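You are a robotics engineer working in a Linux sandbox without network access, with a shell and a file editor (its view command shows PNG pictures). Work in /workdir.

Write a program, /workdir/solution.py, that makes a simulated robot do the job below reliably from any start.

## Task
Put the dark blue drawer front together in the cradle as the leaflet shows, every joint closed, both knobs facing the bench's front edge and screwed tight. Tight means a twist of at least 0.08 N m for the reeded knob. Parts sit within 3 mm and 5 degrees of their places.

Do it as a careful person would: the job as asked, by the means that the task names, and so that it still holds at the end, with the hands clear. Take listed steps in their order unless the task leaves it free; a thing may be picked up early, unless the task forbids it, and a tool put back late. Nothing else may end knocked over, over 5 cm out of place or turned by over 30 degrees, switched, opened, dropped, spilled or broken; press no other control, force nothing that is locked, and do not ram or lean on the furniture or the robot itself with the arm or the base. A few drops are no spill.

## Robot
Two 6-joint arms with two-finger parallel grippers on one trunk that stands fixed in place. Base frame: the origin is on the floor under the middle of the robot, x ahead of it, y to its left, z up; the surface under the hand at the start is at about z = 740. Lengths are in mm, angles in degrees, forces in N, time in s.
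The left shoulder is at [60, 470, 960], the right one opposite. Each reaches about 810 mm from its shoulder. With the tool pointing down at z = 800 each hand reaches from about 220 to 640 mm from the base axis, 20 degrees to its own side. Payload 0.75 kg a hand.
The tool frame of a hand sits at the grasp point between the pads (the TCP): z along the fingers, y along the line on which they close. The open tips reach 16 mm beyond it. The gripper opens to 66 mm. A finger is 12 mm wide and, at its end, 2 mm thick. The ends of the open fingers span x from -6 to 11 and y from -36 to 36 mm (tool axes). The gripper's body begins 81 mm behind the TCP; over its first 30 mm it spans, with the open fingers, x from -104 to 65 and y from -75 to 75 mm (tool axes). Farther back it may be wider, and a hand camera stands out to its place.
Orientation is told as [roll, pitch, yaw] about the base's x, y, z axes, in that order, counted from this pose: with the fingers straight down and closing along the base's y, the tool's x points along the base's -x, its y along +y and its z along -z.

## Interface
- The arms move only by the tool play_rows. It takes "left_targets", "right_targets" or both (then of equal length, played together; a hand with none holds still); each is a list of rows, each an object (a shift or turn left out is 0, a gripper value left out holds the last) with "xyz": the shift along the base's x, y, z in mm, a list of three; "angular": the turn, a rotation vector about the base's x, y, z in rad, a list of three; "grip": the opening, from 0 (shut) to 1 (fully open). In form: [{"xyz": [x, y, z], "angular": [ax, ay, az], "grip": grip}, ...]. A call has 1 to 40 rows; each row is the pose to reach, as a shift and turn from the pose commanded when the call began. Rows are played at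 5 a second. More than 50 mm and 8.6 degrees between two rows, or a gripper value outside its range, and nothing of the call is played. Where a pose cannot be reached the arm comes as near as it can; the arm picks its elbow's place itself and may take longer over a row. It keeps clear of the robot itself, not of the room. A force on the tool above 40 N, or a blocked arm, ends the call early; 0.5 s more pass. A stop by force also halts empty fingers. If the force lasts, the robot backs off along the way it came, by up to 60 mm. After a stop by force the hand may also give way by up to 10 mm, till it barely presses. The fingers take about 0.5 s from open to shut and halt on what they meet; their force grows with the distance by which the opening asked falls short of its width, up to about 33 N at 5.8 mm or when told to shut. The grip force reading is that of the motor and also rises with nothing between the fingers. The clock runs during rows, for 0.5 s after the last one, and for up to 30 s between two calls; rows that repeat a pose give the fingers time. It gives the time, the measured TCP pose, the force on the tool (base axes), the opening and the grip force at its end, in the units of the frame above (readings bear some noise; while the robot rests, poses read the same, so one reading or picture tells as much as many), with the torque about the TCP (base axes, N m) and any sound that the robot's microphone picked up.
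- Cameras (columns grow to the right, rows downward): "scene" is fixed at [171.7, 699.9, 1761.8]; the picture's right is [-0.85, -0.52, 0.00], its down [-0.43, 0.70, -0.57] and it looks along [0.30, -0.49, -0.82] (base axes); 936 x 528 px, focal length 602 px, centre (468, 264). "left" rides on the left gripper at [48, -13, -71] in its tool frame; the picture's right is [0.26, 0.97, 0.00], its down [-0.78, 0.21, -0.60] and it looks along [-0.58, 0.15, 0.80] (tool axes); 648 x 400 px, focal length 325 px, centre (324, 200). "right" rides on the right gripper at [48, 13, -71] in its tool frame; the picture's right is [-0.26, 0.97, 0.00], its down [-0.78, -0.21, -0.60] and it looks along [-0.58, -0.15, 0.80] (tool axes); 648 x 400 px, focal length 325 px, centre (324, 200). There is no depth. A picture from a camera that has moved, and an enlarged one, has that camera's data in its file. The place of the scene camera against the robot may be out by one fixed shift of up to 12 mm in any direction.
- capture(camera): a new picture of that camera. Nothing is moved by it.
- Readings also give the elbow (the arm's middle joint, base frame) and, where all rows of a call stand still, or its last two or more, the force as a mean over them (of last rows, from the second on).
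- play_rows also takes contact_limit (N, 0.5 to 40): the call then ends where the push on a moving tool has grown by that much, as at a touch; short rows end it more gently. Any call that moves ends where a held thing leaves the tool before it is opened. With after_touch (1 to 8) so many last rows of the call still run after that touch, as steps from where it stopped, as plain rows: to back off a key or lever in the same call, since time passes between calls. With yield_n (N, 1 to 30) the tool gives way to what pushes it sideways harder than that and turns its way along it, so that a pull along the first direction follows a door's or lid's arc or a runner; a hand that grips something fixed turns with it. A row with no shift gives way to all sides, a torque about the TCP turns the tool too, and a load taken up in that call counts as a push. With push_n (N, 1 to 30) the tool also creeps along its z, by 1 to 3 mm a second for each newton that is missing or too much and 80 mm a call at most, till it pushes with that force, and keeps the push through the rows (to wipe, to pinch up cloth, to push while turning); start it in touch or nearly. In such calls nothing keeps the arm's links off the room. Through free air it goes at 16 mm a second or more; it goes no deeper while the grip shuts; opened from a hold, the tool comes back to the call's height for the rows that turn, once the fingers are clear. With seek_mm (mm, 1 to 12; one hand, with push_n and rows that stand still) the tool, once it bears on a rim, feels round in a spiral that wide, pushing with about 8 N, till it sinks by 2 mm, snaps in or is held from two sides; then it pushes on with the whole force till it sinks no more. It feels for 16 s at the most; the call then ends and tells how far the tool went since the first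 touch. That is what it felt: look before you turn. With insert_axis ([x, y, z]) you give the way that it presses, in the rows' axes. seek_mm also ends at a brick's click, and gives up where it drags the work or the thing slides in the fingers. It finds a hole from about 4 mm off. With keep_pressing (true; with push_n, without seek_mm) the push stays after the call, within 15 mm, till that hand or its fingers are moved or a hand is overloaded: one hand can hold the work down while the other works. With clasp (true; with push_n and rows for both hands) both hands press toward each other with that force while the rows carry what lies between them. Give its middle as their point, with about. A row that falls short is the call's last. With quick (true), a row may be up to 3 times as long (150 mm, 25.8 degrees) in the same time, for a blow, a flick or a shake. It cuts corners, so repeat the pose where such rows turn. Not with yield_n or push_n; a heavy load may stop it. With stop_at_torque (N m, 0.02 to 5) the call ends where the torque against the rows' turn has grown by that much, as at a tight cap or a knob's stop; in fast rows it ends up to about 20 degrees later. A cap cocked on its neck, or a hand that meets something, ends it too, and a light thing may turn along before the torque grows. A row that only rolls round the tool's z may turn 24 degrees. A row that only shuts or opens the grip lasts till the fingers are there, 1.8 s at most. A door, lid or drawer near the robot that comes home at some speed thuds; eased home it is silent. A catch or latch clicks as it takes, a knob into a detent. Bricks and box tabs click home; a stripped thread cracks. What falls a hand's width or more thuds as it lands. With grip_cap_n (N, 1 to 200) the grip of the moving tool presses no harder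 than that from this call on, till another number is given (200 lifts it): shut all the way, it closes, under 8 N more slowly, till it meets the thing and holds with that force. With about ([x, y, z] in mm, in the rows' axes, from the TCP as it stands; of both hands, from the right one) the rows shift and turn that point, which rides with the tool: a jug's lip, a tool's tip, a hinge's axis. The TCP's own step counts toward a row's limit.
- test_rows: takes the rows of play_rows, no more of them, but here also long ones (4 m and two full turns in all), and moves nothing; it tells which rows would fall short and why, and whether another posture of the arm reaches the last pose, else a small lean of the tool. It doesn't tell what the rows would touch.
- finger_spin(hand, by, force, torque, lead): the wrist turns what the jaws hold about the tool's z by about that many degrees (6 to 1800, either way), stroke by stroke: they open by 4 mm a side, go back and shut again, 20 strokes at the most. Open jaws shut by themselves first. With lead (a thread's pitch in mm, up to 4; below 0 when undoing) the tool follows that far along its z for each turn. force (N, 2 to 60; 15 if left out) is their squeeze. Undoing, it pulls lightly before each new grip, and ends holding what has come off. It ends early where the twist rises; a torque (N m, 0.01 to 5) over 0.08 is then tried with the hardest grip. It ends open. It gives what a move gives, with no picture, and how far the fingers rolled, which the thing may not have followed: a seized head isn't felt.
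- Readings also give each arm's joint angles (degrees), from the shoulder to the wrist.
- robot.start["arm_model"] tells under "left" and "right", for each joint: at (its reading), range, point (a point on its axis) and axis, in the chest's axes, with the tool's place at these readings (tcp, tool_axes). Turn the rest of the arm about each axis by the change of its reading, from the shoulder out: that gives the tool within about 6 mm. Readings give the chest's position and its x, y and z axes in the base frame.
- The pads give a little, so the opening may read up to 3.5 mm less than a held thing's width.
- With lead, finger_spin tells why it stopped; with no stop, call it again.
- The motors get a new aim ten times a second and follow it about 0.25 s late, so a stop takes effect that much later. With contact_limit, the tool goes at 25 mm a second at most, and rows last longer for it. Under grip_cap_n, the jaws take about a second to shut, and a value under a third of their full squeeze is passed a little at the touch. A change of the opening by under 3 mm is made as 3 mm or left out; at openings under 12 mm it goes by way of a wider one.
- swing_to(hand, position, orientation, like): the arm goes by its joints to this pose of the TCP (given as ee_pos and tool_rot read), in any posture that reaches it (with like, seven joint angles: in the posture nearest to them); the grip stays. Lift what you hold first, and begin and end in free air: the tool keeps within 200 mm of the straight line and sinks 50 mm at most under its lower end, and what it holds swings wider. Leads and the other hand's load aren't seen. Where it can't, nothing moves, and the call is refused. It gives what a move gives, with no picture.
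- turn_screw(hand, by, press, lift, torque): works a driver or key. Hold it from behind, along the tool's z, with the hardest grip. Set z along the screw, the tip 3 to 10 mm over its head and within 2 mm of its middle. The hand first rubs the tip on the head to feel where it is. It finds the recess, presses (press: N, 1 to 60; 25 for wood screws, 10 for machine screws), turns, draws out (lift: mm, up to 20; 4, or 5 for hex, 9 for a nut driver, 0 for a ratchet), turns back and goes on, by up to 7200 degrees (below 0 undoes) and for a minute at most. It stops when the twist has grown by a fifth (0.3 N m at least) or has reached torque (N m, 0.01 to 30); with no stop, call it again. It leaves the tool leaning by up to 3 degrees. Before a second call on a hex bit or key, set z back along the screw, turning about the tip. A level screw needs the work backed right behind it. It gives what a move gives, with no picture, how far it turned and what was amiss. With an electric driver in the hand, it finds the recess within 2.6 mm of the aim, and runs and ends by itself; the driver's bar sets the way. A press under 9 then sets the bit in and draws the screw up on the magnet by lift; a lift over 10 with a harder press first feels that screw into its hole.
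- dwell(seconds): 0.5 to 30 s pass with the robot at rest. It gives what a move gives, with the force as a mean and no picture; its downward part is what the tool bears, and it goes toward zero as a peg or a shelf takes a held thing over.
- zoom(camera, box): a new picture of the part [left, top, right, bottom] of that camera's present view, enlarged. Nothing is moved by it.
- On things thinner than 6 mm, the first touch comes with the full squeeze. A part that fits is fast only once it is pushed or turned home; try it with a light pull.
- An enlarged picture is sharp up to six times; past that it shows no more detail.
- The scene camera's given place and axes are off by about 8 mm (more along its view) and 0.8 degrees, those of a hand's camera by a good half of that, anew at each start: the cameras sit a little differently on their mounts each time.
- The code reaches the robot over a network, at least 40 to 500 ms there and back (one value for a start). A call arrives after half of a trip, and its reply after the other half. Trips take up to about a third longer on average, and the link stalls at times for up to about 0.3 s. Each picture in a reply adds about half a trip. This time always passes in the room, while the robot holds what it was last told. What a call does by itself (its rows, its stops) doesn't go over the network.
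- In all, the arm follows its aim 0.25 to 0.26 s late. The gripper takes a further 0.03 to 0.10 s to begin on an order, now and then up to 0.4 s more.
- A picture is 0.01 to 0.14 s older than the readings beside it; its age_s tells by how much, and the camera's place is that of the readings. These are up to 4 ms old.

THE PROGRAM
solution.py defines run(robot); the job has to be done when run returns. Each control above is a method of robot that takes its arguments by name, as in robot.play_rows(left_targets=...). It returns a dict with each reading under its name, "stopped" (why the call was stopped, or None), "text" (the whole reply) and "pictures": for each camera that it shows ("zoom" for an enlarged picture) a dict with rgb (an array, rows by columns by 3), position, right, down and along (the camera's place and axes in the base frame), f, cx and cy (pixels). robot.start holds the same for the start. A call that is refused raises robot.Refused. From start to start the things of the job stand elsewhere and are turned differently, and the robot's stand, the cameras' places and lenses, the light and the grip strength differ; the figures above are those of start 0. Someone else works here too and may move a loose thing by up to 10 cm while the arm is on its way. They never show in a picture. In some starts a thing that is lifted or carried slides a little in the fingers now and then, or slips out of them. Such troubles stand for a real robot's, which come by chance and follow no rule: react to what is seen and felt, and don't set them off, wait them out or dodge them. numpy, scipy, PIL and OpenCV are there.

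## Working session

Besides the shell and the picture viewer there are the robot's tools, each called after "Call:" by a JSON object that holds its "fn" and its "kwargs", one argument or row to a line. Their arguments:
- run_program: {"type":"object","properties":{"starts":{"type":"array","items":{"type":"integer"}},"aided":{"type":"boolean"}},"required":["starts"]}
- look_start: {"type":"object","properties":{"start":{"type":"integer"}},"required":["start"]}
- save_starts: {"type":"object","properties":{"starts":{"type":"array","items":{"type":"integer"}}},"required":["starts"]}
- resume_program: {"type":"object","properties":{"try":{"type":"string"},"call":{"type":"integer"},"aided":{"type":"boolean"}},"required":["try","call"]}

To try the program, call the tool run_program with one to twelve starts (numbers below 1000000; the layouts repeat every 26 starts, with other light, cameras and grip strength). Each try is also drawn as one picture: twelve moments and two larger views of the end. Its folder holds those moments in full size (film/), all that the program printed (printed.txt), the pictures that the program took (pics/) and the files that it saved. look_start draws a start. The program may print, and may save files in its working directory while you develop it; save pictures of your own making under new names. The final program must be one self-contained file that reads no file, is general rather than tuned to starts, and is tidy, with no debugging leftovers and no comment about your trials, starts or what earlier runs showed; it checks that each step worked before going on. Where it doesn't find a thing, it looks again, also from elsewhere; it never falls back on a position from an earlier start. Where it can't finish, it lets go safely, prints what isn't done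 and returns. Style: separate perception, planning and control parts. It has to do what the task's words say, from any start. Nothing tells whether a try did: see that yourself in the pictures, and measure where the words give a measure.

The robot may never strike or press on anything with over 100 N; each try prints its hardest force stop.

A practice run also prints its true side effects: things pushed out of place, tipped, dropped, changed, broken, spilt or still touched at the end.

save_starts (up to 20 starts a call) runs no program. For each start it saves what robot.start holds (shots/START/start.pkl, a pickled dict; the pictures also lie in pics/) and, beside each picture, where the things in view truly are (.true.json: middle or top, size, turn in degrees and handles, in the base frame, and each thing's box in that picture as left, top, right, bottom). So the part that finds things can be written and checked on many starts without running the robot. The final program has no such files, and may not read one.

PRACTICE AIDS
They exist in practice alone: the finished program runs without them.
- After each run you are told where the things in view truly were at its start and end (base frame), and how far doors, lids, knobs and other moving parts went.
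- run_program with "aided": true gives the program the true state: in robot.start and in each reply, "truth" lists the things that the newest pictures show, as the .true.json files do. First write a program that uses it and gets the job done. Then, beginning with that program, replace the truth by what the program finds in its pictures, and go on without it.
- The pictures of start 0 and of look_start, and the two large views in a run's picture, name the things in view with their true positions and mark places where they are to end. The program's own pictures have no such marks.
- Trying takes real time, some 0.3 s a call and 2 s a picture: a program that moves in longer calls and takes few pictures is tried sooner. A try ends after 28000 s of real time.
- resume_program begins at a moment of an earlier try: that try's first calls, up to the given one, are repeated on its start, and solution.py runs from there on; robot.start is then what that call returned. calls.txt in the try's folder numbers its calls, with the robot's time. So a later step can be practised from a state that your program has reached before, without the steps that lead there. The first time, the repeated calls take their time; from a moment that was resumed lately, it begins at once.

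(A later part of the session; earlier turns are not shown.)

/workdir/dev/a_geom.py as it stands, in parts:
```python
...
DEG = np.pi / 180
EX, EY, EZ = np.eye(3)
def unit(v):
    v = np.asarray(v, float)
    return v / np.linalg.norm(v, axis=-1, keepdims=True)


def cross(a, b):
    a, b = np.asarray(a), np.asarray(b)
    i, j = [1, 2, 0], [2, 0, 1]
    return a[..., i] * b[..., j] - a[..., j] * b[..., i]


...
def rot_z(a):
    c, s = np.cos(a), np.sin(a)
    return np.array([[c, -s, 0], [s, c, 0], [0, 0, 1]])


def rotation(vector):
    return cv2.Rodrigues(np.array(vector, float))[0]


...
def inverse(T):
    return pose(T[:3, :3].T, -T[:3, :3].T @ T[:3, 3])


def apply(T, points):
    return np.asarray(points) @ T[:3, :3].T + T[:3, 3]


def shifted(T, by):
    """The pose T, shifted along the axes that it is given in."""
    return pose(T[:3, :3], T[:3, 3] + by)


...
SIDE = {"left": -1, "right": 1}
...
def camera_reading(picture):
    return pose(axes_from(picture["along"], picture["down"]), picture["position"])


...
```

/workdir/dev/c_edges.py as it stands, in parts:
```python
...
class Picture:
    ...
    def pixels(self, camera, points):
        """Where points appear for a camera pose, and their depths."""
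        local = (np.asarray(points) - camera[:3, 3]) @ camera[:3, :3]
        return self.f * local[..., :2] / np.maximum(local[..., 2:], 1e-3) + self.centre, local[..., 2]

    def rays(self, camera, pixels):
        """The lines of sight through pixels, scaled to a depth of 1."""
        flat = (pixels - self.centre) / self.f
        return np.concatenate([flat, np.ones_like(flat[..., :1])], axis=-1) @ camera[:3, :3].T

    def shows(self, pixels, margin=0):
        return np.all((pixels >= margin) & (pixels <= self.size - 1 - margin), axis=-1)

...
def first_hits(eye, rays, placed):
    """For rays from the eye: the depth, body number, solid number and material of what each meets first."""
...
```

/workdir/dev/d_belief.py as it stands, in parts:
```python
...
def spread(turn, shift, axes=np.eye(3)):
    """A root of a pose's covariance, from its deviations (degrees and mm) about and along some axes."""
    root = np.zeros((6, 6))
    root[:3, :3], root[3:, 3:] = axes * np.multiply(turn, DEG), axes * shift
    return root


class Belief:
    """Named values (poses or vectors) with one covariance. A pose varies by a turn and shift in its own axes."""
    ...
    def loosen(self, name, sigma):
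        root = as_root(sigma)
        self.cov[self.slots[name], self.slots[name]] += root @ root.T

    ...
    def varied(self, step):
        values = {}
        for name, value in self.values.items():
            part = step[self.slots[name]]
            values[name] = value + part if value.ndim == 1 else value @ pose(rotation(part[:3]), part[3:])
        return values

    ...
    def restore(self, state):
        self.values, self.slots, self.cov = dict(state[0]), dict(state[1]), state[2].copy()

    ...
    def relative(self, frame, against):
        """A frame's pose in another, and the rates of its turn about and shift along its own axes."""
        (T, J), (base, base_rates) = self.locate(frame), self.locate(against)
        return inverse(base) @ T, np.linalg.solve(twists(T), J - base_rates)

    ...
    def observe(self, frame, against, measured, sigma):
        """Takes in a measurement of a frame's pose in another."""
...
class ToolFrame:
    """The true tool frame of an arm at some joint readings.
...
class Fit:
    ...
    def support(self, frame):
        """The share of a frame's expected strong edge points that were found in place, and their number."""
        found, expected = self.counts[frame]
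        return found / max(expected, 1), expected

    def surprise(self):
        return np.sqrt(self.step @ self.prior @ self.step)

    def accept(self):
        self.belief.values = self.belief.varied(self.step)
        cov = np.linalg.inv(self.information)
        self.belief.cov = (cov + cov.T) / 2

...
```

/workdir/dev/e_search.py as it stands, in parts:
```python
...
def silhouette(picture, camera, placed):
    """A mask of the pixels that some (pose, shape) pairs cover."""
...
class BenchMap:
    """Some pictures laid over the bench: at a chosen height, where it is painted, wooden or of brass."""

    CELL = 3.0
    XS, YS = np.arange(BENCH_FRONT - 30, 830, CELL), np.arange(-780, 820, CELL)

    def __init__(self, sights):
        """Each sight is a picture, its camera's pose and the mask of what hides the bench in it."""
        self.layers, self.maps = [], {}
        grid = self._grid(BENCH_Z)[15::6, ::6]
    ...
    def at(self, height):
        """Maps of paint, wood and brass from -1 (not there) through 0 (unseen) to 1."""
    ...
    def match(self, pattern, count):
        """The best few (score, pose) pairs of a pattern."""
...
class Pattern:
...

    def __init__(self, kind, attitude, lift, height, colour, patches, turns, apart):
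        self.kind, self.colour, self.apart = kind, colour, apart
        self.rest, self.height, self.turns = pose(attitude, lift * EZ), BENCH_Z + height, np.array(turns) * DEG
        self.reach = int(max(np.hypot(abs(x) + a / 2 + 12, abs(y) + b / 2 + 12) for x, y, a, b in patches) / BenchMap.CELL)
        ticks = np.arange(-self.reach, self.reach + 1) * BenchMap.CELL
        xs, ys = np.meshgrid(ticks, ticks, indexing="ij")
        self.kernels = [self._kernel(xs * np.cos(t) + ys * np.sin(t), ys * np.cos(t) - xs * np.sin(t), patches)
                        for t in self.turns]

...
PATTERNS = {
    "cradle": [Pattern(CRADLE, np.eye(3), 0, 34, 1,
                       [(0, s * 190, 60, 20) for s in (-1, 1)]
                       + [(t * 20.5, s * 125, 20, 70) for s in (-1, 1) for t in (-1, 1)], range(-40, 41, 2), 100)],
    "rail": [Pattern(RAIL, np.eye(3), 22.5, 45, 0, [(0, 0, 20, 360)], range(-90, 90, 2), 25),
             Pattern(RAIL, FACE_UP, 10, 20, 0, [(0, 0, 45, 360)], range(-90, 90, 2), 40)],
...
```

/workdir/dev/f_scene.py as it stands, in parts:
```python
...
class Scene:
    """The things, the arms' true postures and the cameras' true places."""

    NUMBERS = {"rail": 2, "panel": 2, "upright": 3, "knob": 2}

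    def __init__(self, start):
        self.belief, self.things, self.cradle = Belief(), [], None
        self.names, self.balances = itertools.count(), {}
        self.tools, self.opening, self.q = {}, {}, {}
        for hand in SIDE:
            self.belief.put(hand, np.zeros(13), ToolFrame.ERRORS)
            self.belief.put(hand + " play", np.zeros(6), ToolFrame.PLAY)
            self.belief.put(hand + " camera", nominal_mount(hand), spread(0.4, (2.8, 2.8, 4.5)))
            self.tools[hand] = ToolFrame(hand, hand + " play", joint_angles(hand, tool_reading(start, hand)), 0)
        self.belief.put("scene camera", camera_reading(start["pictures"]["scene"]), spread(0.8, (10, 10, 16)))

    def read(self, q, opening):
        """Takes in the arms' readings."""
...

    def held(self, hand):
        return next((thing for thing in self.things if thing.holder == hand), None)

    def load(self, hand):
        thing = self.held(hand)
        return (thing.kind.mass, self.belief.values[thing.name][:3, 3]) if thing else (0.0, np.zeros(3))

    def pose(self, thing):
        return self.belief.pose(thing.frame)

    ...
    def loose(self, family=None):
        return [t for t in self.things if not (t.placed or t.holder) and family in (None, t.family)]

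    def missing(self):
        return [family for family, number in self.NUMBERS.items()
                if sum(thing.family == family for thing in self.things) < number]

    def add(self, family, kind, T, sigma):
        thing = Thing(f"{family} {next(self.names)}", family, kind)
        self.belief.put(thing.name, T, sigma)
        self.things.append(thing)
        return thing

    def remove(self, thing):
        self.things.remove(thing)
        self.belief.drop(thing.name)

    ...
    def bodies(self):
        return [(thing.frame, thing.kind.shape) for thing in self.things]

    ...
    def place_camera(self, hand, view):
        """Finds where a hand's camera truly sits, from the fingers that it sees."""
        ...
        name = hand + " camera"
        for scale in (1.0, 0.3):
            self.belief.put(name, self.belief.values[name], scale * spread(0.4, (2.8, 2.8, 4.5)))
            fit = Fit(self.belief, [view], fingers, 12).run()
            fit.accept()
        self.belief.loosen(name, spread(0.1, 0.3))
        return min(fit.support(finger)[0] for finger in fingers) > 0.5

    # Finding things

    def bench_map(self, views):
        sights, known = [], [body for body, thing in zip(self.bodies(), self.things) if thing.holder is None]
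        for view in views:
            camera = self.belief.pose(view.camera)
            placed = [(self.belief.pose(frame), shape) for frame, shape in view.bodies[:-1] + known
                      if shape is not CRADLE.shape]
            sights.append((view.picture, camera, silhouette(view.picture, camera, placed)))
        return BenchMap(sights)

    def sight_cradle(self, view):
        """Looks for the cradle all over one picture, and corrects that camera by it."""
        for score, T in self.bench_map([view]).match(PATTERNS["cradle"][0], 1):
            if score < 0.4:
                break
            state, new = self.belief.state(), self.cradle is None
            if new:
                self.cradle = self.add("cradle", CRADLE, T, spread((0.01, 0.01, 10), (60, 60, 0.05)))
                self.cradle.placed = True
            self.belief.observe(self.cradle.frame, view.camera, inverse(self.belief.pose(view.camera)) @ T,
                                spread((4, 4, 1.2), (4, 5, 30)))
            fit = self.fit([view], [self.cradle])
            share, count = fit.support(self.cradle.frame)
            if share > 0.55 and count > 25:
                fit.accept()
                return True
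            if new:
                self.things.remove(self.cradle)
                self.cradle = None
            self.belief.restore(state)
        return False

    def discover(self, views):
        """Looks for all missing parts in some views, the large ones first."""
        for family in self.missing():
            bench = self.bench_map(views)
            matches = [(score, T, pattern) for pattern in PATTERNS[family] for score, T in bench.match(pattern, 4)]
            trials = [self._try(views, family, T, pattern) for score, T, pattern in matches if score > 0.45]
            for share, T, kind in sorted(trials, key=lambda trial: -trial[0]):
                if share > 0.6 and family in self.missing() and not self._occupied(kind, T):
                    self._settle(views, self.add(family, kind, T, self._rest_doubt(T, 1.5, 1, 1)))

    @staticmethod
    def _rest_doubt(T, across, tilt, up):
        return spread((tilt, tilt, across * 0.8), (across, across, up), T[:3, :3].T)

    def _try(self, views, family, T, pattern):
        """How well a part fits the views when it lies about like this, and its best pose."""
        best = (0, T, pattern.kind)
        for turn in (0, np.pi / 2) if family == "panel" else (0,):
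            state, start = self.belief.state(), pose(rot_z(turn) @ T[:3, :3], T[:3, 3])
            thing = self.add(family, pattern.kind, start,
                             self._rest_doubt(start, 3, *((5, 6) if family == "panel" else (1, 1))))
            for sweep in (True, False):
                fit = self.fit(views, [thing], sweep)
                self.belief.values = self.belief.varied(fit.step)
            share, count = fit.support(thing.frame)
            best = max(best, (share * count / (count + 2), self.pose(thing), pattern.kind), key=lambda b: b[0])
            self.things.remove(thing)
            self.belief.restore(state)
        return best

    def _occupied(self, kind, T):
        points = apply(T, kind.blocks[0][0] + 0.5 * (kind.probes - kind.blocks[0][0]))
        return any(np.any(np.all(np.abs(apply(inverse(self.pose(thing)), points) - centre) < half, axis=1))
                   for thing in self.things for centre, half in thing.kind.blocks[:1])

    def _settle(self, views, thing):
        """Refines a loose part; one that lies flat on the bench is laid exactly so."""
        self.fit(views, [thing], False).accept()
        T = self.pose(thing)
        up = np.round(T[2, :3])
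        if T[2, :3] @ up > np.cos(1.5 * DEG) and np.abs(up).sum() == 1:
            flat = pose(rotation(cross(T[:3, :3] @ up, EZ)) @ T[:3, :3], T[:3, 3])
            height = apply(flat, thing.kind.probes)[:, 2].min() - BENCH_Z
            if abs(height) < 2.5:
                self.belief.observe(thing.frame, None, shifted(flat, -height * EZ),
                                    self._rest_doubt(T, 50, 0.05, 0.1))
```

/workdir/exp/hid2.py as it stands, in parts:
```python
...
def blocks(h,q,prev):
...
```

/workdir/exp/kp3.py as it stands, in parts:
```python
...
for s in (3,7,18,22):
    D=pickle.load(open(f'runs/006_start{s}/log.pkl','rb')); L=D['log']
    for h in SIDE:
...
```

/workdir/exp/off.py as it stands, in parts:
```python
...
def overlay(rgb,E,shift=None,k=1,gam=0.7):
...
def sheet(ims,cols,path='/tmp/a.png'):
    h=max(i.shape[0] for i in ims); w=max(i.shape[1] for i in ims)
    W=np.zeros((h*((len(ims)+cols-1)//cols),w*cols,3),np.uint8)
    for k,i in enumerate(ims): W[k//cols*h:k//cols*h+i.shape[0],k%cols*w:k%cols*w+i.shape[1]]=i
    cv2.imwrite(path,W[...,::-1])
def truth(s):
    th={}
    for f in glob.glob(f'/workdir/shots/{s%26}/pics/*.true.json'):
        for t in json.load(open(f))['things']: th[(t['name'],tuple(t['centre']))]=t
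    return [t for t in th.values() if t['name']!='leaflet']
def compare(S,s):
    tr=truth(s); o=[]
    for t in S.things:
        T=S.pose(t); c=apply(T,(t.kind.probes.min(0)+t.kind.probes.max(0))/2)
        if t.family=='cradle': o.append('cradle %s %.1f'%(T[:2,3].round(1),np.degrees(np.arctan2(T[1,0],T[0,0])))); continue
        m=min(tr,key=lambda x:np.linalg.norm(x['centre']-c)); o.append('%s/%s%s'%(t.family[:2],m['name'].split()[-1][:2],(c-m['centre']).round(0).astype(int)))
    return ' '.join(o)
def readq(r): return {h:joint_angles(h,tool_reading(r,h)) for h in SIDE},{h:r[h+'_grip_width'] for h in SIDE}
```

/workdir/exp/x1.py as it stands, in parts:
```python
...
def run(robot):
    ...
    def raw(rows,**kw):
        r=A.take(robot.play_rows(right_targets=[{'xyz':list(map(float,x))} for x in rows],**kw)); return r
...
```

View /tmp/a.png

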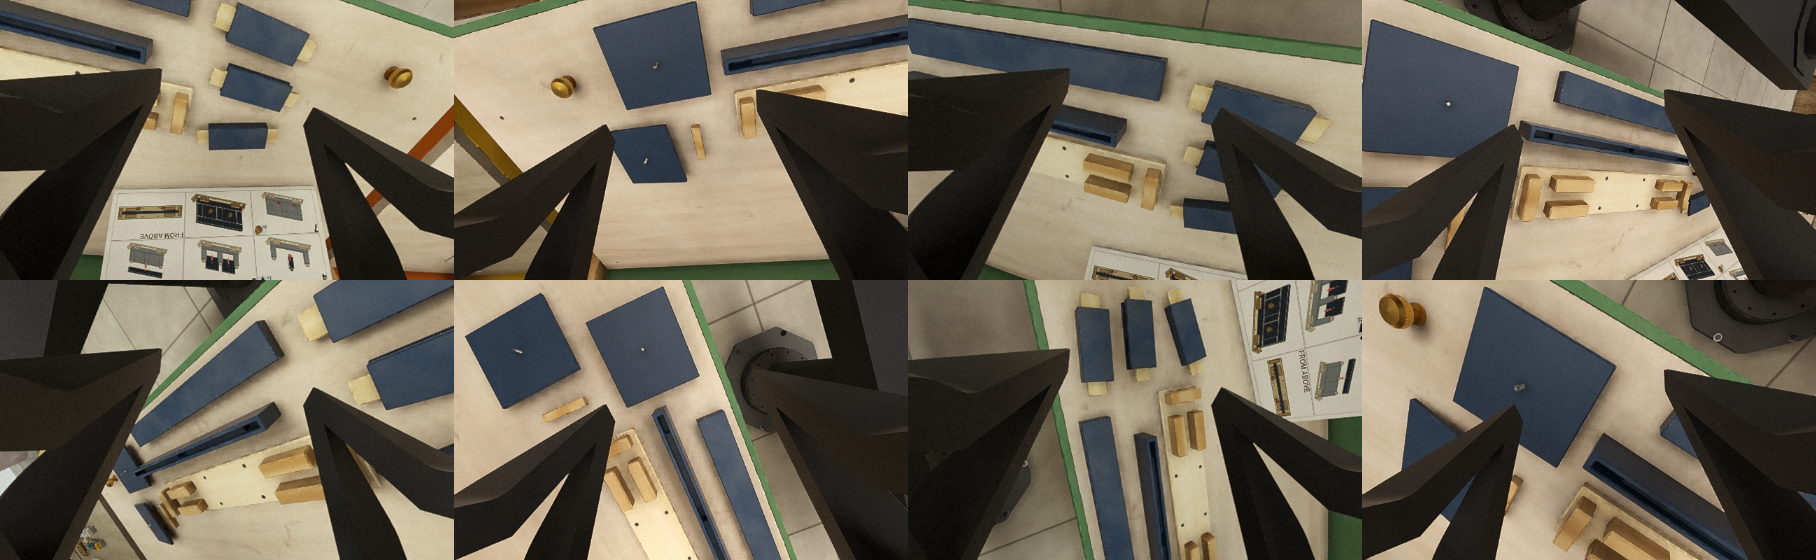

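```bash
cd /workdir && python3 - <<'E'
exec(open('/workdir/exp/off.py').read())
for s in range(26):
    L=None
    for f in glob.glob(f'/workdir/shots/{s}/pics/*.true.json'):
        for t in json.load(open(f))['things']:
            if t['name']=='leaflet': L=t
    if L is None: print(s,None); continue
    if s==0: print(L)
    c=np.array(L['centre']); a=np.radians(L['yaw']); R=rot_z(a)
    o=[]
    for t in truth(s):
        d=(np.array(t['centre'])-c)@R
        if abs(d[0])<300 and abs(d[1])<230: o.append('%s(%d,%d)'%(t['name'].split()[-1][:2],d[0],d[1]))
    print(s,c,L['size'],L['yaw'],L.get('tilt'),' '.join(o))
E
```

```text
0 None
1 None
2 None
3 [732. 324. 873.] [420.0, 193.0, 265.0] -80.0 0 st(-132,-205) kn(-275,-177)
4 None
5 [779. 445. 873.] [420.0, 193.0, 265.0] -77.0 0 st(-27,-216)
6 None
7 None
8 None
9 [632. 497. 873.] [420.0, 193.0, 265.0] -91.0 0 st(36,-154)
10 [722. 370. 873.] [420.0, 193.0, 265.0] -98.0 0 st(108,-187)
11 [780. 386. 873.] [420.0, 193.0, 265.0] -78.0 0 
12 None
13 [711. 207. 873.] [420.0, 193.0, 265.0] -99.0 0 st(31,-193)
14 [770. 338. 873.] [420.0, 193.0, 265.0] -86.0 0 st(8,-209)
15 [695. 476. 873.] [420.0, 193.0, 265.0] -108.0 0 st(107,-189)
16 [735. 353. 873.] [420.0, 193.0, 265.0] -78.0 0 st(-54,-194) kn(-290,-211)
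17 None
18 [675. 398. 873.] [420.0, 193.0, 265.0] -100.0 0 st(41,-179)
19 [644. 482. 873.] [420.0, 193.0, 265.0] -84.0 0 st(71,-169) kn(-141,-191)
20 [653. 363. 873.] [420.0, 193.0, 265.0] -90.0 0 st(77,-146) kn(-74,-142)
21 [713. 336. 873.] [420.0, 193.0, 265.0] -77.0 0 st(-68,-218)
22 [706. 469. 873.] [420.0, 193.0, 265.0] -94.0 0 st(68,-202)
23 None
24 [721. 341. 873.] [420.0, 193.0, 265.0] -71.0 0 st(-122,-217) kn(-235,-176)
25 None
```

```bash
cd /workdir && python3 - <<'E'
import re
s=open('dev/f_scene.py').read()
i=s.index("    # Finding things")
s=s[:i]+'''    # Finding things

    def bench_map(self, views):
        sights = []
        for view in views:
            camera = self.belief.pose(view.camera)
            placed = [(self.belief.pose(frame), shape) for frame, shape in view.bodies + self.bodies()
                      if shape is not BENCH_TOP and shape is not CRADLE.shape]
            sights.append((view.picture, camera, silhouette(view.picture, camera, placed)))
        return BenchMap(sights)

    def align(self, view):
        """Corrects a camera's pose by the things known so far; False if it shows too little of them."""
        for attempt in range(2):
            fit = self.fit([view], self.things)
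            found, expected = sum(fit.counts.values(), np.zeros(2))
            if found > 0.55 * expected and found > 25:
                fit.accept()
                return True
            if expected < 25:
                break
            self.belief.values = self.belief.varied(0.3 * fit.step * (attempt == 0))
        return False

    def survey(self, views):
        """Finds what is missing, taking in each view as soon as known things tie it to the others."""
        tied, rest = [], list(views)
        while rest:
            fresh = [view for view in rest if self.things and self.align(view)]
            if not fresh and self.things:
                break
            fresh = fresh or rest[:1]
            tied, rest = tied + fresh, [view for view in rest if view not in fresh]
            self.discover(tied)
        if self.things:
            self.fit(tied, self.things, False).accept()
        return tied

    def discover(self, views):
        """Looks for all missing things in some views, the large ones first."""
        for family in self.missing():
            bench = self.bench_map(views)
            trials = [self._try(views, family, T, pattern) for pattern in PATTERNS[family]
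                      for score, T in bench.match(pattern, self.NUMBERS[family] + 1) if score > pattern.least]
            for share, T, kind in sorted(trials, key=lambda trial: -trial[0]):
                if share > 0.6 and family in self.missing() and not self._occupied(kind, T):
                    self._settle(views, self._suppose(views, family, kind, T, 1.5))

    def _suppose(self, views, family, kind, T, across):
        """Adds a thing that rests on the bench and that the first of the views shows about at this pose."""
        tilt, up = {"panel": (5, 6), "cradle": (0.02, 0.05)}.get(family, (1, 1))
        thing = self.add(family, kind, T, spread((tilt, tilt, 15), (80, 80, up), T[:3, :3].T))
        camera = views[0].camera
        self.belief.observe(thing.frame, camera, inverse(self.belief.pose(camera)) @ T,
                            spread((30, 30, across * 0.8), (across, across, 50), T[:3, :3].T))
        return thing

    def _try(self, views, family, T, pattern):
        """How well a thing fits the views when it lies about like this, and its best pose."""
        best = (0, T, pattern.kind)
        for turn in (0, np.pi / 2) if family == "panel" else (0,):
            state = self.belief.state()
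            thing = self._suppose(views, family, pattern.kind, pose(rot_z(turn) @ T[:3, :3], T[:3, 3]), 3)
            for sweep in (True, False):
                fit = self.fit(views, [thing], sweep)
                self.belief.values = self.belief.varied(fit.step)
            share, count = fit.support(thing.frame)
            found = self.belief.relative(thing.frame, views[0].camera)[0]
            self.things.remove(thing)
            self.belief.restore(state)
            best = max(best, (share * count / (count + 2), self.belief.pose(views[0].camera) @ found, pattern.kind),
                       key=lambda b: b[0])
        return best

    def _occupied(self, kind, T):
        points = apply(T, kind.blocks[0][0] + 0.5 * (kind.probes - kind.blocks[0][0]))
        return any(np.any(np.all(np.abs(apply(inverse(self.pose(thing)), points) - centre) < half, axis=1))
                   for thing in self.things if thing.kind is not CRADLE for centre, half in thing.kind.blocks[:1])

    def _settle(self, views, thing):
        """Refines a new thing; a part that lies flat on the bench is laid exactly so."""
        self.fit(views, [thing], False).accept()
        thing.placed = thing.kind is CRADLE
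        T = self.pose(thing)
        up = np.round(T[2, :3])
        if T[2, :3] @ up > np.cos(1.5 * DEG) and np.abs(up).sum() == 1:
            flat = pose(rotation(cross(T[:3, :3] @ up, EZ)) @ T[:3, :3], T[:3, 3])
            height = apply(flat, thing.kind.probes)[:, 2].min() - BENCH_Z
            if abs(height) < 2.5:
                self.belief.observe(thing.frame, None, shifted(flat, -height * EZ),
                                    spread((0.05, 0.05, 40), (50, 50, 0.1), T[:3, :3].T))
'''
s=s.replace('NUMBERS = {"rail": 2, "panel": 2, "upright": 3, "knob": 2}','NUMBERS = {"rail": 2, "panel": 2, "upright": 3, "cradle": 1, "knob": 2}')
s=s.replace("self.belief, self.things, self.cradle = Belief(), [], None","self.belief, self.things = Belief(), []")
s=s.replace('''    def held(self, hand):''','''    @property
    def cradle(self):
        return next((thing for thing in self.things if thing.kind is CRADLE), None)

    def held(self, hand):''')
open('dev/f_scene.py','w').write(s)
s=open('dev/e_search.py').read()
s=s.replace("patches, turns, apart):\n        self.kind, self.colour, self.apart = kind, colour, apart","patches, turns, apart, least=0.4):\n        self.kind, self.colour, self.apart, self.least = kind, colour, apart, least")
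s=s.replace("range(-40, 41, 2), 100)]","range(-40, 41, 2), 100, 0.15)]")
open('dev/e_search.py','w').write(s)
E
cat > exp/t1.py <<'E'
exec(open('/workdir/exp/off.py').read())
ims=[]
for s in (3,7,18,22):
    D=pickle.load(open(f'runs/006_start{s}/log.pkl','rb')); L=D['log']; st=D['start']; t0=time.time()
    S=Scene(st); S.read(*readq(st)); V=[]
    for h in SIDE: print(S.place_camera(h,S.view(h,st['pictures'][h])),end=' ')
    V.append(S.view('scene',st['pictures']['scene'],lasting=True))
    for e in L[:4]:
        S.read(*readq(e['r']))
        for h in SIDE: V.append(S.view(h,e['pics'][h],lasting=True))
    tied=S.survey(V); print([V.index(v) for v in tied],time.time()-t0)
    print(compare(S,s),S.missing())
    M=S.bench_map(tied); ims.append(((M.at(760.)+1)*127).astype(np.uint8)[...,[2,1,0]])
    pickle.dump((S,tied),open(f'/tmp/S{s}.pkl','wb')) if 0 else 0
sheet([cv2.resize(i,None,fx=1.7,fy=1.7) for i in ims],2)
E
python3 exp/t1.py
```

```text
True True [0, 1, 2, 3, 4, 5, 6, 7, 8] 4.905383110046387
pa/pa[ 1  0 -1] pa/pa[ 2  0 -2] up/mu[1 2 0] up/st[1 1 0] up/st[1 1 0] cradle [473.7  90.5] 0.0 kn/kn[0 2 0] kn/kn[0 0 0] ra/ra[1 0 0] ra/ra[1 0 0] []
True True [0, 1, 2, 3, 4, 6, 7, 8, 5] 7.381830453872681
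pa/pa[-4  0 -7] pa/pa[-4 -1 -8] up/st[ -8 -13  -1] kn/kn[-10 -18   1] kn/kn[-6  2 -2] ra/ra[ -5 -14  -4] ra/ra[ -3 -13 -11] up/mu[ -8 -14   0] up/st[ -9 -14   0] ['cradle']
True True [0, 1, 2, 3, 4, 5, 6, 7, 8] 5.644856691360474
pa/pa[1 2 0] up/mu[1 2 0] up/st[1 3 0] up/st[0 3 0] cradle [473.2  91.8] -0.1 kn/kn[ 0 -2 -5] ra/ra[0 3 0] ra/ra[1 2 1] pa/pa[1 1 0] kn/kn[1 2 1] []
True True [0, 1, 2, 4, 6, 7, 8, 3, 5] 2.8622004985809326
ra/ra[-14  32  18] ra/ra[-6 10  0] pa/pa[-25  32   8] pa/pa[-3 24 -6] up/mu[-10   5   1] up/st[-4  3  1] up/st[-13   3   0] cradle [464.9  96.2] 0.6 kn/kn[-7 44  1] kn/kn[-8 -6  0] []
```

```bash
cd /workdir && cat > exp/t2.py <<'E'
exec(open('/workdir/exp/off.py').read())
ims=[]
for s in map(int,sys.argv[1:]):
    D=pickle.load(open(f'runs/006_start{s}/log.pkl','rb')); L=D['log']; st=D['start']; t0=time.time()
    S=Scene(st); S.read(*readq(st)); V=[]
    for h in SIDE: S.place_camera(h,S.view(h,st['pictures'][h]))
    V.append(S.view('scene',st['pictures']['scene'],lasting=True)); raw=[st['pictures']['scene']]
    for e in L[:4]:
        S.read(*readq(e['r']))
        for h in SIDE: V.append(S.view(h,e['pics'][h],lasting=True)); raw.append(e['pics'][h])
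    S.discover(V[:1]); print(compare(S,s))
    f=S.fit(V[:1],S.things,False); ims.append(overlay(raw[0]['rgb'],f.edges)[64:464,144:792])
    for k in range(1,9):
        f=S.fit([V[k]],S.things); c=sum(f.counts.values()); print(k,c,round(f.surprise(),1),{t.name:S_.astype(int).tolist() for t in S.things for S_ in [f.counts[t.frame]] if S_[1]})
        if k<3: ims.append(overlay(raw[k]['rgb'],f.edges))
        if c[0]>0.55*c[1] and c[0]>25: f.accept()
sheet(ims,3)
E
python3 exp/t2.py 7 22
```

```text
pa/pa[-2 10 -5] pa/pa[-3  2 -5] up/st[-1 -7 -1] kn/kn[  2 -10   0] kn/kn[-6  7 -1]
1 [45. 49.] 2.2 {'upright 26': [33, 37], 'knob 30': [12, 12]}
2 [100. 100.] 5.9 {'panel 16': [57, 57], 'panel 17': [33, 33], 'knob 31': [10, 10]}
3 [25. 31.] 4.3 {'panel 16': [0, 4], 'upright 26': [25, 27]}
4 [78. 80.] 7.6 {'panel 16': [57, 57], 'panel 17': [6, 6], 'upright 26': [15, 17]}
5 [28. 41.] 6.0 {'panel 16': [13, 17], 'panel 17': [10, 18], 'knob 31': [5, 6]}
6 [112. 112.] 2.6 {'panel 16': [56, 56], 'panel 17': [56, 56]}
7 [34. 38.] 1.8 {'upright 26': [34, 38]}
8 [102. 116.] 5.0 {'panel 16': [66, 73], 'panel 17': [18, 21], 'knob 31': [18, 22]}
ra/ra[-33  62  20] ra/ra[-24  46   7] pa/pa[-45  64  13] pa/pa[-21  52 -10] up/mu[-23  28  -1] up/st[-19  26  -3] up/st[-26  25  -2] cradle [446.3 123.1] 0.0 kn/kn[-25  76   0] kn/kn[-22  19   0]
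1 [185. 255.] 8.3 {'rail 14': [19, 34], 'panel 22': [0, 6], 'upright 32': [49, 49], 'upright 33': [9, 15], 'upright 34': [2, 26], 'cradle 37': [102, 110], 'knob 42': [4, 15]}
2 [115. 179.] 4.4 {'rail 14': [16, 23], 'panel 22': [1, 7], 'panel 23': [12, 40], 'cradle 37': [86, 99], 'knob 41': [0, 10]}
3 [ 99. 323.] 6.0 {'rail 14': [23, 47], 'rail 15': [27, 59], 'panel 22': [18, 31], 'panel 23': [6, 12], 'upright 32': [0, 11], 'upright 33': [10, 38], 'cradle 37': [14, 121], 'knob 41': [1, 4]}
4 [196. 265.] 6.6 {'rail 14': [29, 34], 'rail 15': [13, 29], 'panel 22': [9, 23], 'panel 23': [19, 39], 'cradle 37': [126, 140]}
5 [ 47. 268.] 5.8 {'rail 14': [11, 61], 'rail 15': [0, 46], 'panel 22': [15, 34], 'panel 23': [2, 6], 'upright 32': [9, 43], 'upright 33': [4, 33], 'cradle 37': [6, 40], 'knob 41': [0, 5]}
6 [210. 361.] 4.6 {'rail 14': [22, 56], 'rail 15': [50, 60], 'panel 22': [0, 14], 'panel 23': [33, 64], 'upright 32': [7, 17], 'upright 33': [1, 1], 'cradle 37': [97, 149]}
7 [252. 369.] 6.1 {'rail 14': [51, 94], 'rail 15': [40, 63], 'panel 22': [12, 41], 'panel 23': [7, 10], 'upright 32': [7, 9], 'cradle 37': [135, 152]}
8 [213. 347.] 2.6 {'rail 14': [0, 60], 'rail 15': [55, 71], 'panel 22': [0, 13], 'panel 23': [8, 32], 'cradle 37': [150, 171]}
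```

View /tmp/a.png

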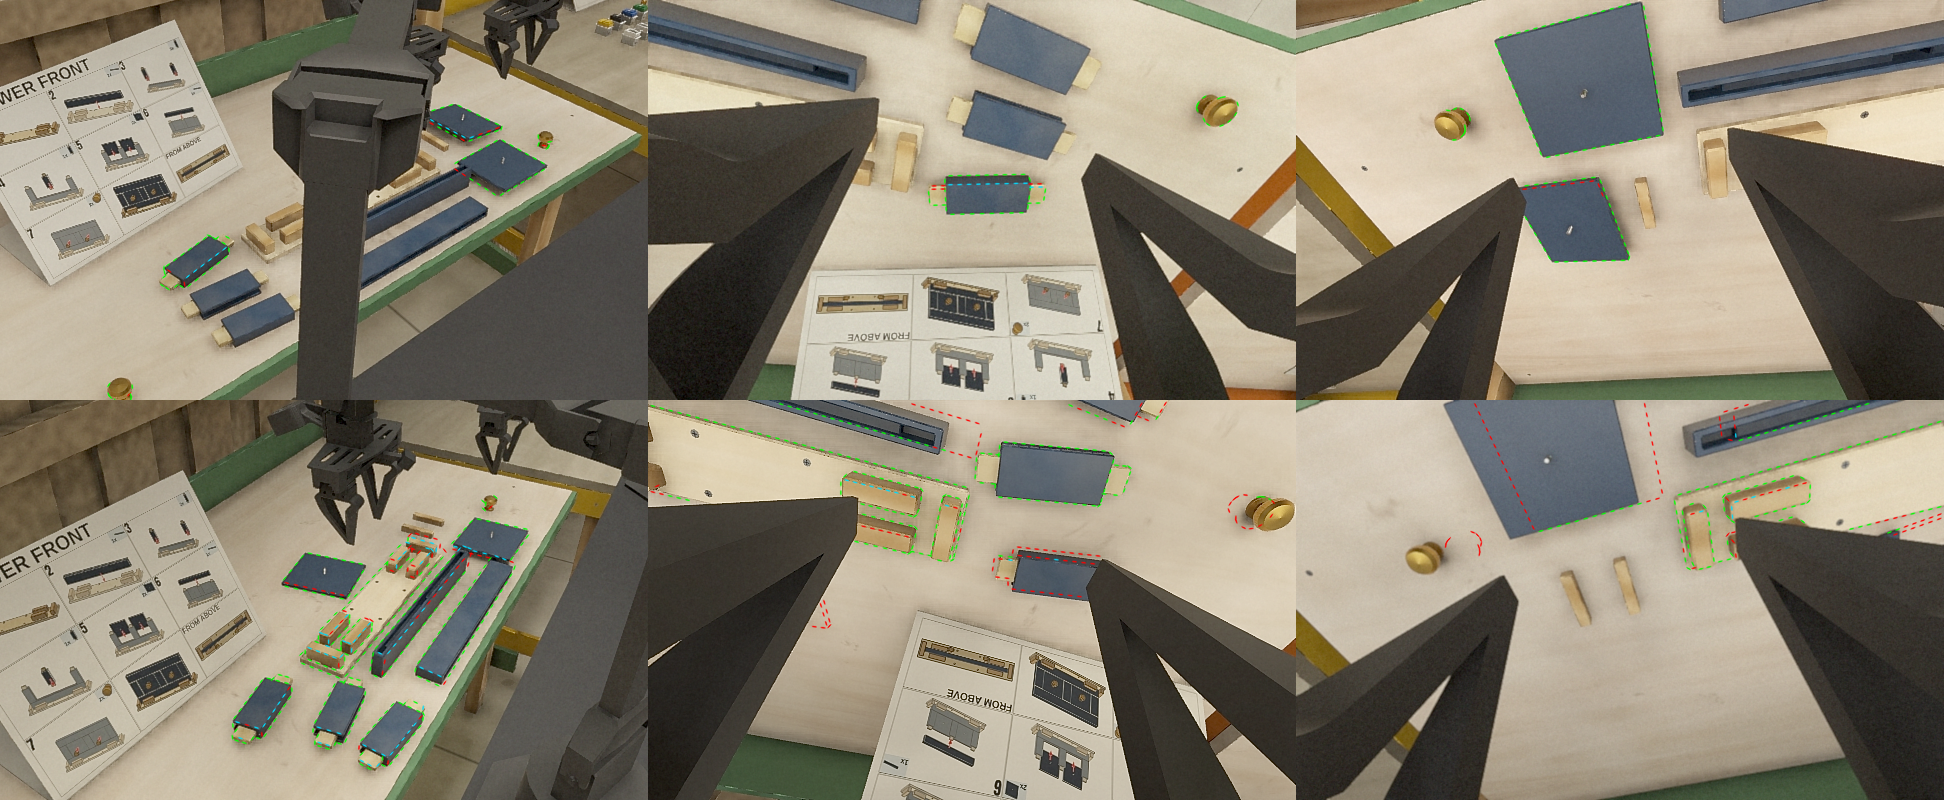

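```bash
cd /workdir && python3 - <<'E'
s=open('dev/f_scene.py').read()
i=s.index("    def align(self, view):")
j=s.index("    def _occupied(self")
s=s[:i]+'''    def relax(self, share):
        """Forgets a share of what is known of the cameras and of where things are."""
        for hand in SIDE:
            self.belief.loosen(hand, share * ToolFrame.ERRORS)
        self.belief.loosen("scene camera", share * self.SCENE_CAMERA)
        for thing in self.things:
            if thing.frame.parent is None:
                self.belief.loosen(thing.name, share * self._rest_doubt(thing.family, self.pose(thing), 5, 12))

    def align(self, view):
        """Corrects a camera's pose by the things known so far; False if it shows too little of them."""
        fit = self.fit([view], self.things)
        found, expected = sum(fit.counts.values(), np.zeros(2))
        if found < max(0.7 * expected, 25):
            return False
        fit.accept()
        self.relax(0.1)
        return True

    def survey(self, views):
        """Finds what is missing, taking in each view as soon as known things tie it to the others."""
        tied, rest = [], list(views)
        while rest:
            fresh = [view for view in rest if self.align(view)] if self.things else rest[:1]
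            if not fresh:
                break
            tied, rest = tied + fresh, [view for view in rest if view not in fresh]
            if self.missing():
                self._refit(tied)
                self.discover(tied if self.things else fresh)
                self.relax(0.1)
        self._refit(tied)
        return tied

    def _refit(self, views):
        if self.things:
            self.relax(0.5)
            self.fit(views, self.things, False).accept()

    def discover(self, views):
        """Looks for all missing things in some views, the large ones first."""
        for family in self.missing():
            while family in self.missing():
                bench = self.bench_map(views)
                matches = sorted(((score, T, pattern.kind) for pattern in PATTERNS[family]
                                  for score, T in bench.match(pattern, 3) if score > pattern.least),
                                 key=lambda match: -match[0])
                best = (0.6, None, None)
                for _, T, kind in matches:
                    for turn in (0, np.pi / 2) if kind is PANEL else (0,):
                        trial = self._try(views, family, kind, pose(rot_z(turn) @ T[:3, :3], T[:3, 3]))
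                        best = max(best, trial, key=lambda b: b[0])
                    if best[0] > 0.8:
                        break
                if best[1] is None:
                    break
                self.things.append(best[1])
                self.belief.restore(best[2])
                self._lay_flat(best[1])

    @staticmethod
    def _rest_doubt(family, T, turn, shift):
        tilt, up = {"panel": (5, 6), "cradle": (0.02, 0.05)}.get(family, (0.5, 0.5))
        return spread((tilt, tilt, turn), (shift, shift, up), T[:3, :3].T)

    def _try(self, views, family, kind, T):
        """How well a thing fits the views when it lies about like this, the thing and the belief with it."""
        before, camera = self.belief.state(), views[0].camera
        thing = self.add(family, kind, T, self._rest_doubt(family, T, 15, 80))
        thing.placed = kind is CRADLE
        self.belief.observe(thing.frame, camera, inverse(self.belief.pose(camera)) @ T,
                            spread((30, 30, 2.5), (3.5, 3.5, 50), T[:3, :3].T))
        fit = self.fit(views, [thing]).run(False)
        fit.accept()
        share, count = fit.support(thing.frame)
        self.things.remove(thing)
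        free, after = not self._occupied(kind, self.pose(thing)), self.belief.state()
        self.belief.restore(before)
        return free * share * count / (count + 2), thing, after

'''+s[j:s.index("    def _settle(self")]+'''    def _lay_flat(self, thing):
        """Takes a part that lies nearly flat on the bench to lie exactly so."""
        T = self.pose(thing)
        up = np.round(T[2, :3])
        if T[2, :3] @ up > np.cos(1.5 * DEG) and np.abs(up).sum() == 1:
            flat = pose(rotation(cross(T[:3, :3] @ up, EZ)) @ T[:3, :3], T[:3, 3])
            height = apply(flat, thing.kind.probes)[:, 2].min() - BENCH_Z
            if abs(height) < 2.5:
                self.belief.observe(thing.frame, None, shifted(flat, -height * EZ),
                                    spread((0.2, 0.2, 40), (50, 50, 0.3), T[:3, :3].T))
'''
s=s.replace('''camera_reading(start["pictures"]["scene"]), spread(0.8, (10, 10, 16)))''','''camera_reading(start["pictures"]["scene"]), self.SCENE_CAMERA)''')
s=s.replace('''"cradle": 1, "knob": 2}''','''"cradle": 1, "knob": 2}
    SCENE_CAMERA = spread(0.8, (10, 10, 16))''')
open('dev/f_scene.py','w').write(s)
E
python3 exp/t1.py
```

```text
True True [0, 1, 2, 4, 6, 7, 8, 3, 5] 5.427169561386108
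pa/pa[-1 -1  0] pa/pa[ 1 -2 -2] up/mu[1 0 0] up/st[0 0 1] up/st[0 0 0] cradle [472.5  88.8] -0.1 kn/kn[0 0 1] kn/kn[-2 -1  1] ra/ra[ 0 -1  0] ra/ra[ 0 -1  1] []
True True [0, 1, 2, 3, 4, 6, 7, 8, 5] 6.2327399253845215
pa/pa[-6 -8 -1] pa/pa[ -5 -10  -4] up/st[-4 -8  0] kn/kn[-2 -8 -1] kn/kn[-8 -6  0] ra/ra[-5 -7  0] ra/ra[-5 -7  1] up/st[-3 -7  0] up/mu[-3 -8  0] cradle [517.5  31.6] -0.3 []
True True [0, 1, 2, 3, 4, 5, 6, 7, 8] 6.532543420791626
pa/pa[ 0  0 -1] up/st[0 1 1] up/mu[1 1 0] up/st[ 1  1 -1] cradle [472.5  90.3] -0.1 ra/ra[0 1 0] ra/ra[-1  1  0] pa/pa[0 0 0] kn/kn[-1  0  1] ['knob']
True True [0] 4.007582187652588
ra/ra[ 9 66 12] ra/ra[-55  71  13] pa/pa[-85  61   3] pa/pa[-54  47 -13] up/st[-58  25   0] up/st[310 -45  13] kn/kn[-61  66   1] kn/kn[-63  16   0] ['upright', 'cradle']
```

```bash
cd /workdir && python3 - <<'E'
s=open('dev/f_scene.py').read()
i=s.index("    def align(self, view):")
j=s.index("    def _occupied(self")
s=s[:i]+'''    def align(self, view):
        """Corrects a camera's pose by the things known so far; False if it shows too little of them."""
        fit = self.fit([view], self.things)
        found, expected = sum(fit.counts.values(), np.zeros(2))
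        if found < max(0.65 * expected, 25):
            return False
        fit.accept()
        self.relax(0.1)
        return True

    def survey(self, views):
        """Finds what is missing, taking in each view as soon as known things tie it to the others."""
        tied, rest = [], list(views)
        while rest:
            fresh = [view for view in rest if self.align(view)] if self.things else rest[:1]
            if not fresh:
                break
            tied, rest = tied + fresh, [view for view in rest if view not in fresh]
            self._refit(tied)
            self.discover(tied if self.things else fresh)
        self._refit(tied)
        self.discover(tied)
        return tied

    def _refit(self, views):
        """Fits everything anew to some views, and forgets the loose things that they don't bear out."""
        if self.things:
            self.relax(0.5)
            fit = self.fit(views, self.things, False)
            fit.accept()
            for thing in self.loose():
                share, count = fit.support(thing.frame)
                if share < 0.7 and count > 8:
                    self.remove(thing)

    def discover(self, views):
        """Looks for all missing things in some views, the large ones first."""
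        for family in self.missing():
            while family in self.missing():
                bench = self.bench_map(views)
                matches = sorted(((score, T, pattern.kind) for pattern in PATTERNS[family]
                                  for score, T in bench.match(pattern, 3) if score > pattern.least),
                                 key=lambda match: -match[0])
                best = (0.65, None)
                for _, T, kind in matches:
                    for turn in (0, np.pi / 2) if kind is PANEL else (0,):
                        trial = self._try(views, family, kind, pose(rot_z(turn) @ T[:3, :3], T[:3, 3]))
                        best = max(best, trial, key=lambda b: b[0])
                    if best[0] > 0.9:
                        break
                if best[1] is None:
                    break
                self._adopt(views[0].camera, family, *best[1:])

    @staticmethod
    def _rest_doubt(family, T, turn, shift):
        tilt, up = {"panel": (5, 6), "cradle": (0.02, 0.05)}.get(family, (0.5, 0.5))
        return spread((tilt, tilt, turn), (shift, shift, up), T[:3, :3].T)

    def _try(self, views, family, kind, T):
        """How well a thing fits the views when it lies about like this: a score, its kind, pose and doubt."""
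        before = self.belief.state()
        self.belief.cov *= 0.02
        thing = self.add(family, kind, T, self._rest_doubt(family, T, 2.5, 3.5))
        fit = self.fit(views, [thing]).run(False)
        fit.accept()
        share, count = fit.support(thing.frame)
        T, doubt = self.pose(thing), np.linalg.cholesky(self.belief.doubt(thing.frame))
        self.things.remove(thing)
        self.belief.restore(before)
        return (not self._occupied(kind, T)) * share * count / (count + 2), kind, T, doubt

    def _adopt(self, camera, family, kind, T, doubt):
        """Takes in a new thing, whose pose is known as that camera sees it."""
        thing = self.add(family, kind, T, self._rest_doubt(family, T, 15, 80))
        thing.placed = kind is CRADLE
        self.belief.observe(thing.frame, camera, inverse(self.belief.pose(camera)) @ T,
                            np.c_[2 * doubt, spread((3, 3, 0), (0, 0, 30), T[:3, :3].T)])
        self._lay_flat(thing)

'''+s[j:]
open('dev/f_scene.py','w').write(s)
E
python3 exp/t1.py
```

```text
True True [0, 1, 2, 3, 4, 5, 6, 7, 8] 6.793633699417114
pa/pa[-1 -2  0] pa/pa[ 0 -3 -2] up/mu[ 0 -1  0] up/st[ 0 -1  0] up/st[ 0 -1  1] cradle [472.   88.1] -0.1 ra/ra[-1 -2  1] ra/ra[-1 -2  0] kn/kn[-2 -2  1] kn/kn[ 0 -1  0] []
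True True [0, 1, 3, 5, 7, 2, 4, 6, 8] 8.080056428909302
up/st[-6  2 -1] kn/kn[-8  0  1] kn/kn[-4  1  1] ra/ra[-5  0  0] ra/ra[-5  1  0] pa/pa[-3  0 -1] up/mu[-6  1  0] up/st[-7  0  1] cradle [517.1  40.6] 0.3 pa/pa[-4  0  0] []
True True [0, 1, 2, 3, 4, 5, 6, 7, 8] 6.834177494049072
pa/pa[ 1  0 -1] up/mu[1 1 0] up/st[ 1  1 -1] up/st[0 2 1] cradle [472.6  90.6] -0.1 ra/ra[0 1 0] ra/ra[0 1 0] pa/pa[0 0 0] kn/kn[1 2 1] kn/kn[-1  1  1] []
True True [0, 1, 2, 3, 4, 5, 6, 7, 8] 8.559237957000732
ra/ra[-3  2  1] up/st[-5  2  1] up/mu[-5  3  0] up/st[-5  3  0] cradle [468.9  92.7] 0.3 ra/ra[-3  3  1] pa/pa[-2  2  0] pa/pa[-3  4 -1] kn/kn[-6  3  1] kn/kn[0 2 0] []
```

```bash
cd /workdir && cat > exp/t3.py <<'E'
exec(open('/workdir/exp/off.py').read())
def prof(S,view,thing,n,along,half):
    T=S.pose(thing); cam=S.belief.pose(view.camera)
    u=np.arange(-9,9.1,1.0); v=np.linspace(-half,half,15)
    P=apply(T,22.5*n+u[:,None,None]*EX+v[None,:,None]*along)
    px,d=view.picture.pixels(cam,P)
    placed=[(S.belief.pose(f),sh) for f,sh in S.bodies()+view.bodies]
    ends=px[[1,-2]].reshape(-1,2)
    dep,body,_,_=first_hits(cam[:3,3],view.picture.rays(cam,ends),placed)
    ok=((np.abs(dep-d[[1,-2]].ravel())<2)&view.picture.shows(ends,2)).reshape(2,-1).all(0)
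    if ok.sum()<4: return None
    sight=unit(cam[:3,3]-P[9,ok].mean(0)); c=sight@T[:3,:3]
    ang=np.degrees(np.arctan2(abs(c[0]),c@n))
    w=np.linalg.norm(px[0,ok]-px[-1,ok],axis=1).mean()
    b=view.picture.read(px[:,ok])[...,0].mean(1)
    return ang,w,b
for s in (3,7,18,22):
    D=pickle.load(open(f'runs/006_start{s}/log.pkl','rb')); L=D['log']; st=D['start']; t0=time.time()
    S=Scene(st); S.read(*readq(st)); V=[]
    for h in SIDE: S.place_camera(h,S.view(h,st['pictures'][h]))
    V.append(S.view('scene',st['pictures']['scene'],lasting=True))
    for e in L[:4]:
        S.read(*readq(e['r']))
        for h in SIDE: V.append(S.view(h,e['pics'][h],lasting=True))
    V=S.survey(V); print(compare(S,s))
    for t in S.things:
        if t.family not in('rail','upright'): continue
        T=S.pose(t)
        for sg in (-1,1):
            n,al,half=(sg*EZ,EY,130) if t.family=='rail' else (sg*EY,EZ,40)
            for v in V:
                r=prof(S,v,t,n,al,half)
                if r and r[1]>9 and r[0]<70: print(t.name,T[:2,3].round(),(T[:3,:3]@n).round(),'ang %d w %d'%r[:2],' '.join('%3d'%x for x in 100*r[2]/r[2][2:-2].mean()))
    if s==7: break
E
python3 exp/t3.py
```

```text
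pa/pa[-1 -2  0] pa/pa[ 0 -3 -2] up/mu[ 0 -1  0] up/st[ 0 -1  0] up/st[ 0 -1  1] cradle [472.   88.1] -0.1 ra/ra[-1 -2  1] ra/ra[-1 -2  0] kn/kn[-2 -2  1] kn/kn[ 0 -1  0]
rail 50 [416.  57.] [ 0. -0.  1.] ang 15 w 23 114 140 145 131 103  99 102 102 101 101  89  59  42  60  95 127 137 134 160
rail 50 [416.  57.] [ 0. -0.  1.] ang 16 w 24 107 139 146 133 102 101 102 101 102 102  85  46  36  57  95 136 149 143 147
rail 50 [416.  57.] [ 0. -0.  1.] ang 21 w 15 125 142 148 138 118 104  98  96  93  82  61  46  52  76 106 131 143 156 186
rail 50 [416.  57.] [ 0. -0.  1.] ang 7 w 16 129 141 140 120  96  88  88  88  88  88  87  80  70  78 107 134 141 135 140
rail 50 [416.  57.] [ 0. -0.  1.] ang 8 w 20 118 135 137 120  96  93  98  98  98  98  97  87  68  65  91 119 128 123 124
rail 50 [416.  57.] [ 0. -0.  1.] ang 6 w 21 128 140 140 124  95  86  87  87  88  88  87  84  74  76 103 133 142 138 137
rail 50 [416.  57.] [ 0. -0.  1.] ang 16 w 14 129 141 145 133 113 101  96  94  93  88  74  57  54  73 103 129 142 155 188
up/st[-6  2 -1] kn/kn[-8  0  1] kn/kn[-4  1  1] ra/ra[-5  0  0] ra/ra[-5  1  0] pa/pa[-3  0 -1] up/mu[-6  1  0] up/st[-7  0  1] cradle [517.1  40.6] 0.3 pa/pa[-4  0  0]
upright 24 [546. 335.] [-1. -0. -0.] ang 45 w 12 130 112 104 101 100 100 100 100  99  98  95  92  89  85  85  99 147 223 301
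upright 24 [546. 335.] [-1. -0. -0.] ang 53 w 9 124 111 104 100  98  98  97  95  93  92  90  88  85  85  92 117 160 214 266
upright 24 [546. 335.] [-1. -0. -0.] ang 47 w 9 118 108 101  97  94  93  93  92  92  90  89  87  87  91 103 125 156 195 236
rail 42 [430.   3.] [-0. -0.  1.] ang 19 w 24 129 145 153 148 110  86  86  86  88  86  67  49  54  83 112 136 149 146 158
rail 42 [430.   3.] [-0. -0.  1.] ang 11 w 16 150 154 156 143 112  85  73  71  72  74  73  69  69  88 118 141 148 148 154
rail 42 [430.   3.] [-0. -0.  1.] ang 27 w 14 142 153 159 151 124  99  84  79  71  57  48  49  63  92 120 141 153 175 225
rail 42 [430.   3.] [-0. -0.  1.] ang 19 w 23 143 161 163 149  95  75  72  76  79  75  59  49  59  96 127 155 161 157 172
rail 42 [430.   3.] [-0. -0.  1.] ang 6 w 15 154 154 153 138 104  81  73  72  73  73  74  73  74  91 120 144 148 146 153
rail 42 [430.   3.] [-0. -0.  1.] ang 7 w 16 142 151 151 132  98  81  78  78  78  78  79  76  71  83 115 144 150 141 139
rail 42 [430.   3.] [-0. -0.  1.] ang 32 w 27 144 160 165 162 132  97  95  83  46  41  43  42  50  97 125 150 164 159 230
```

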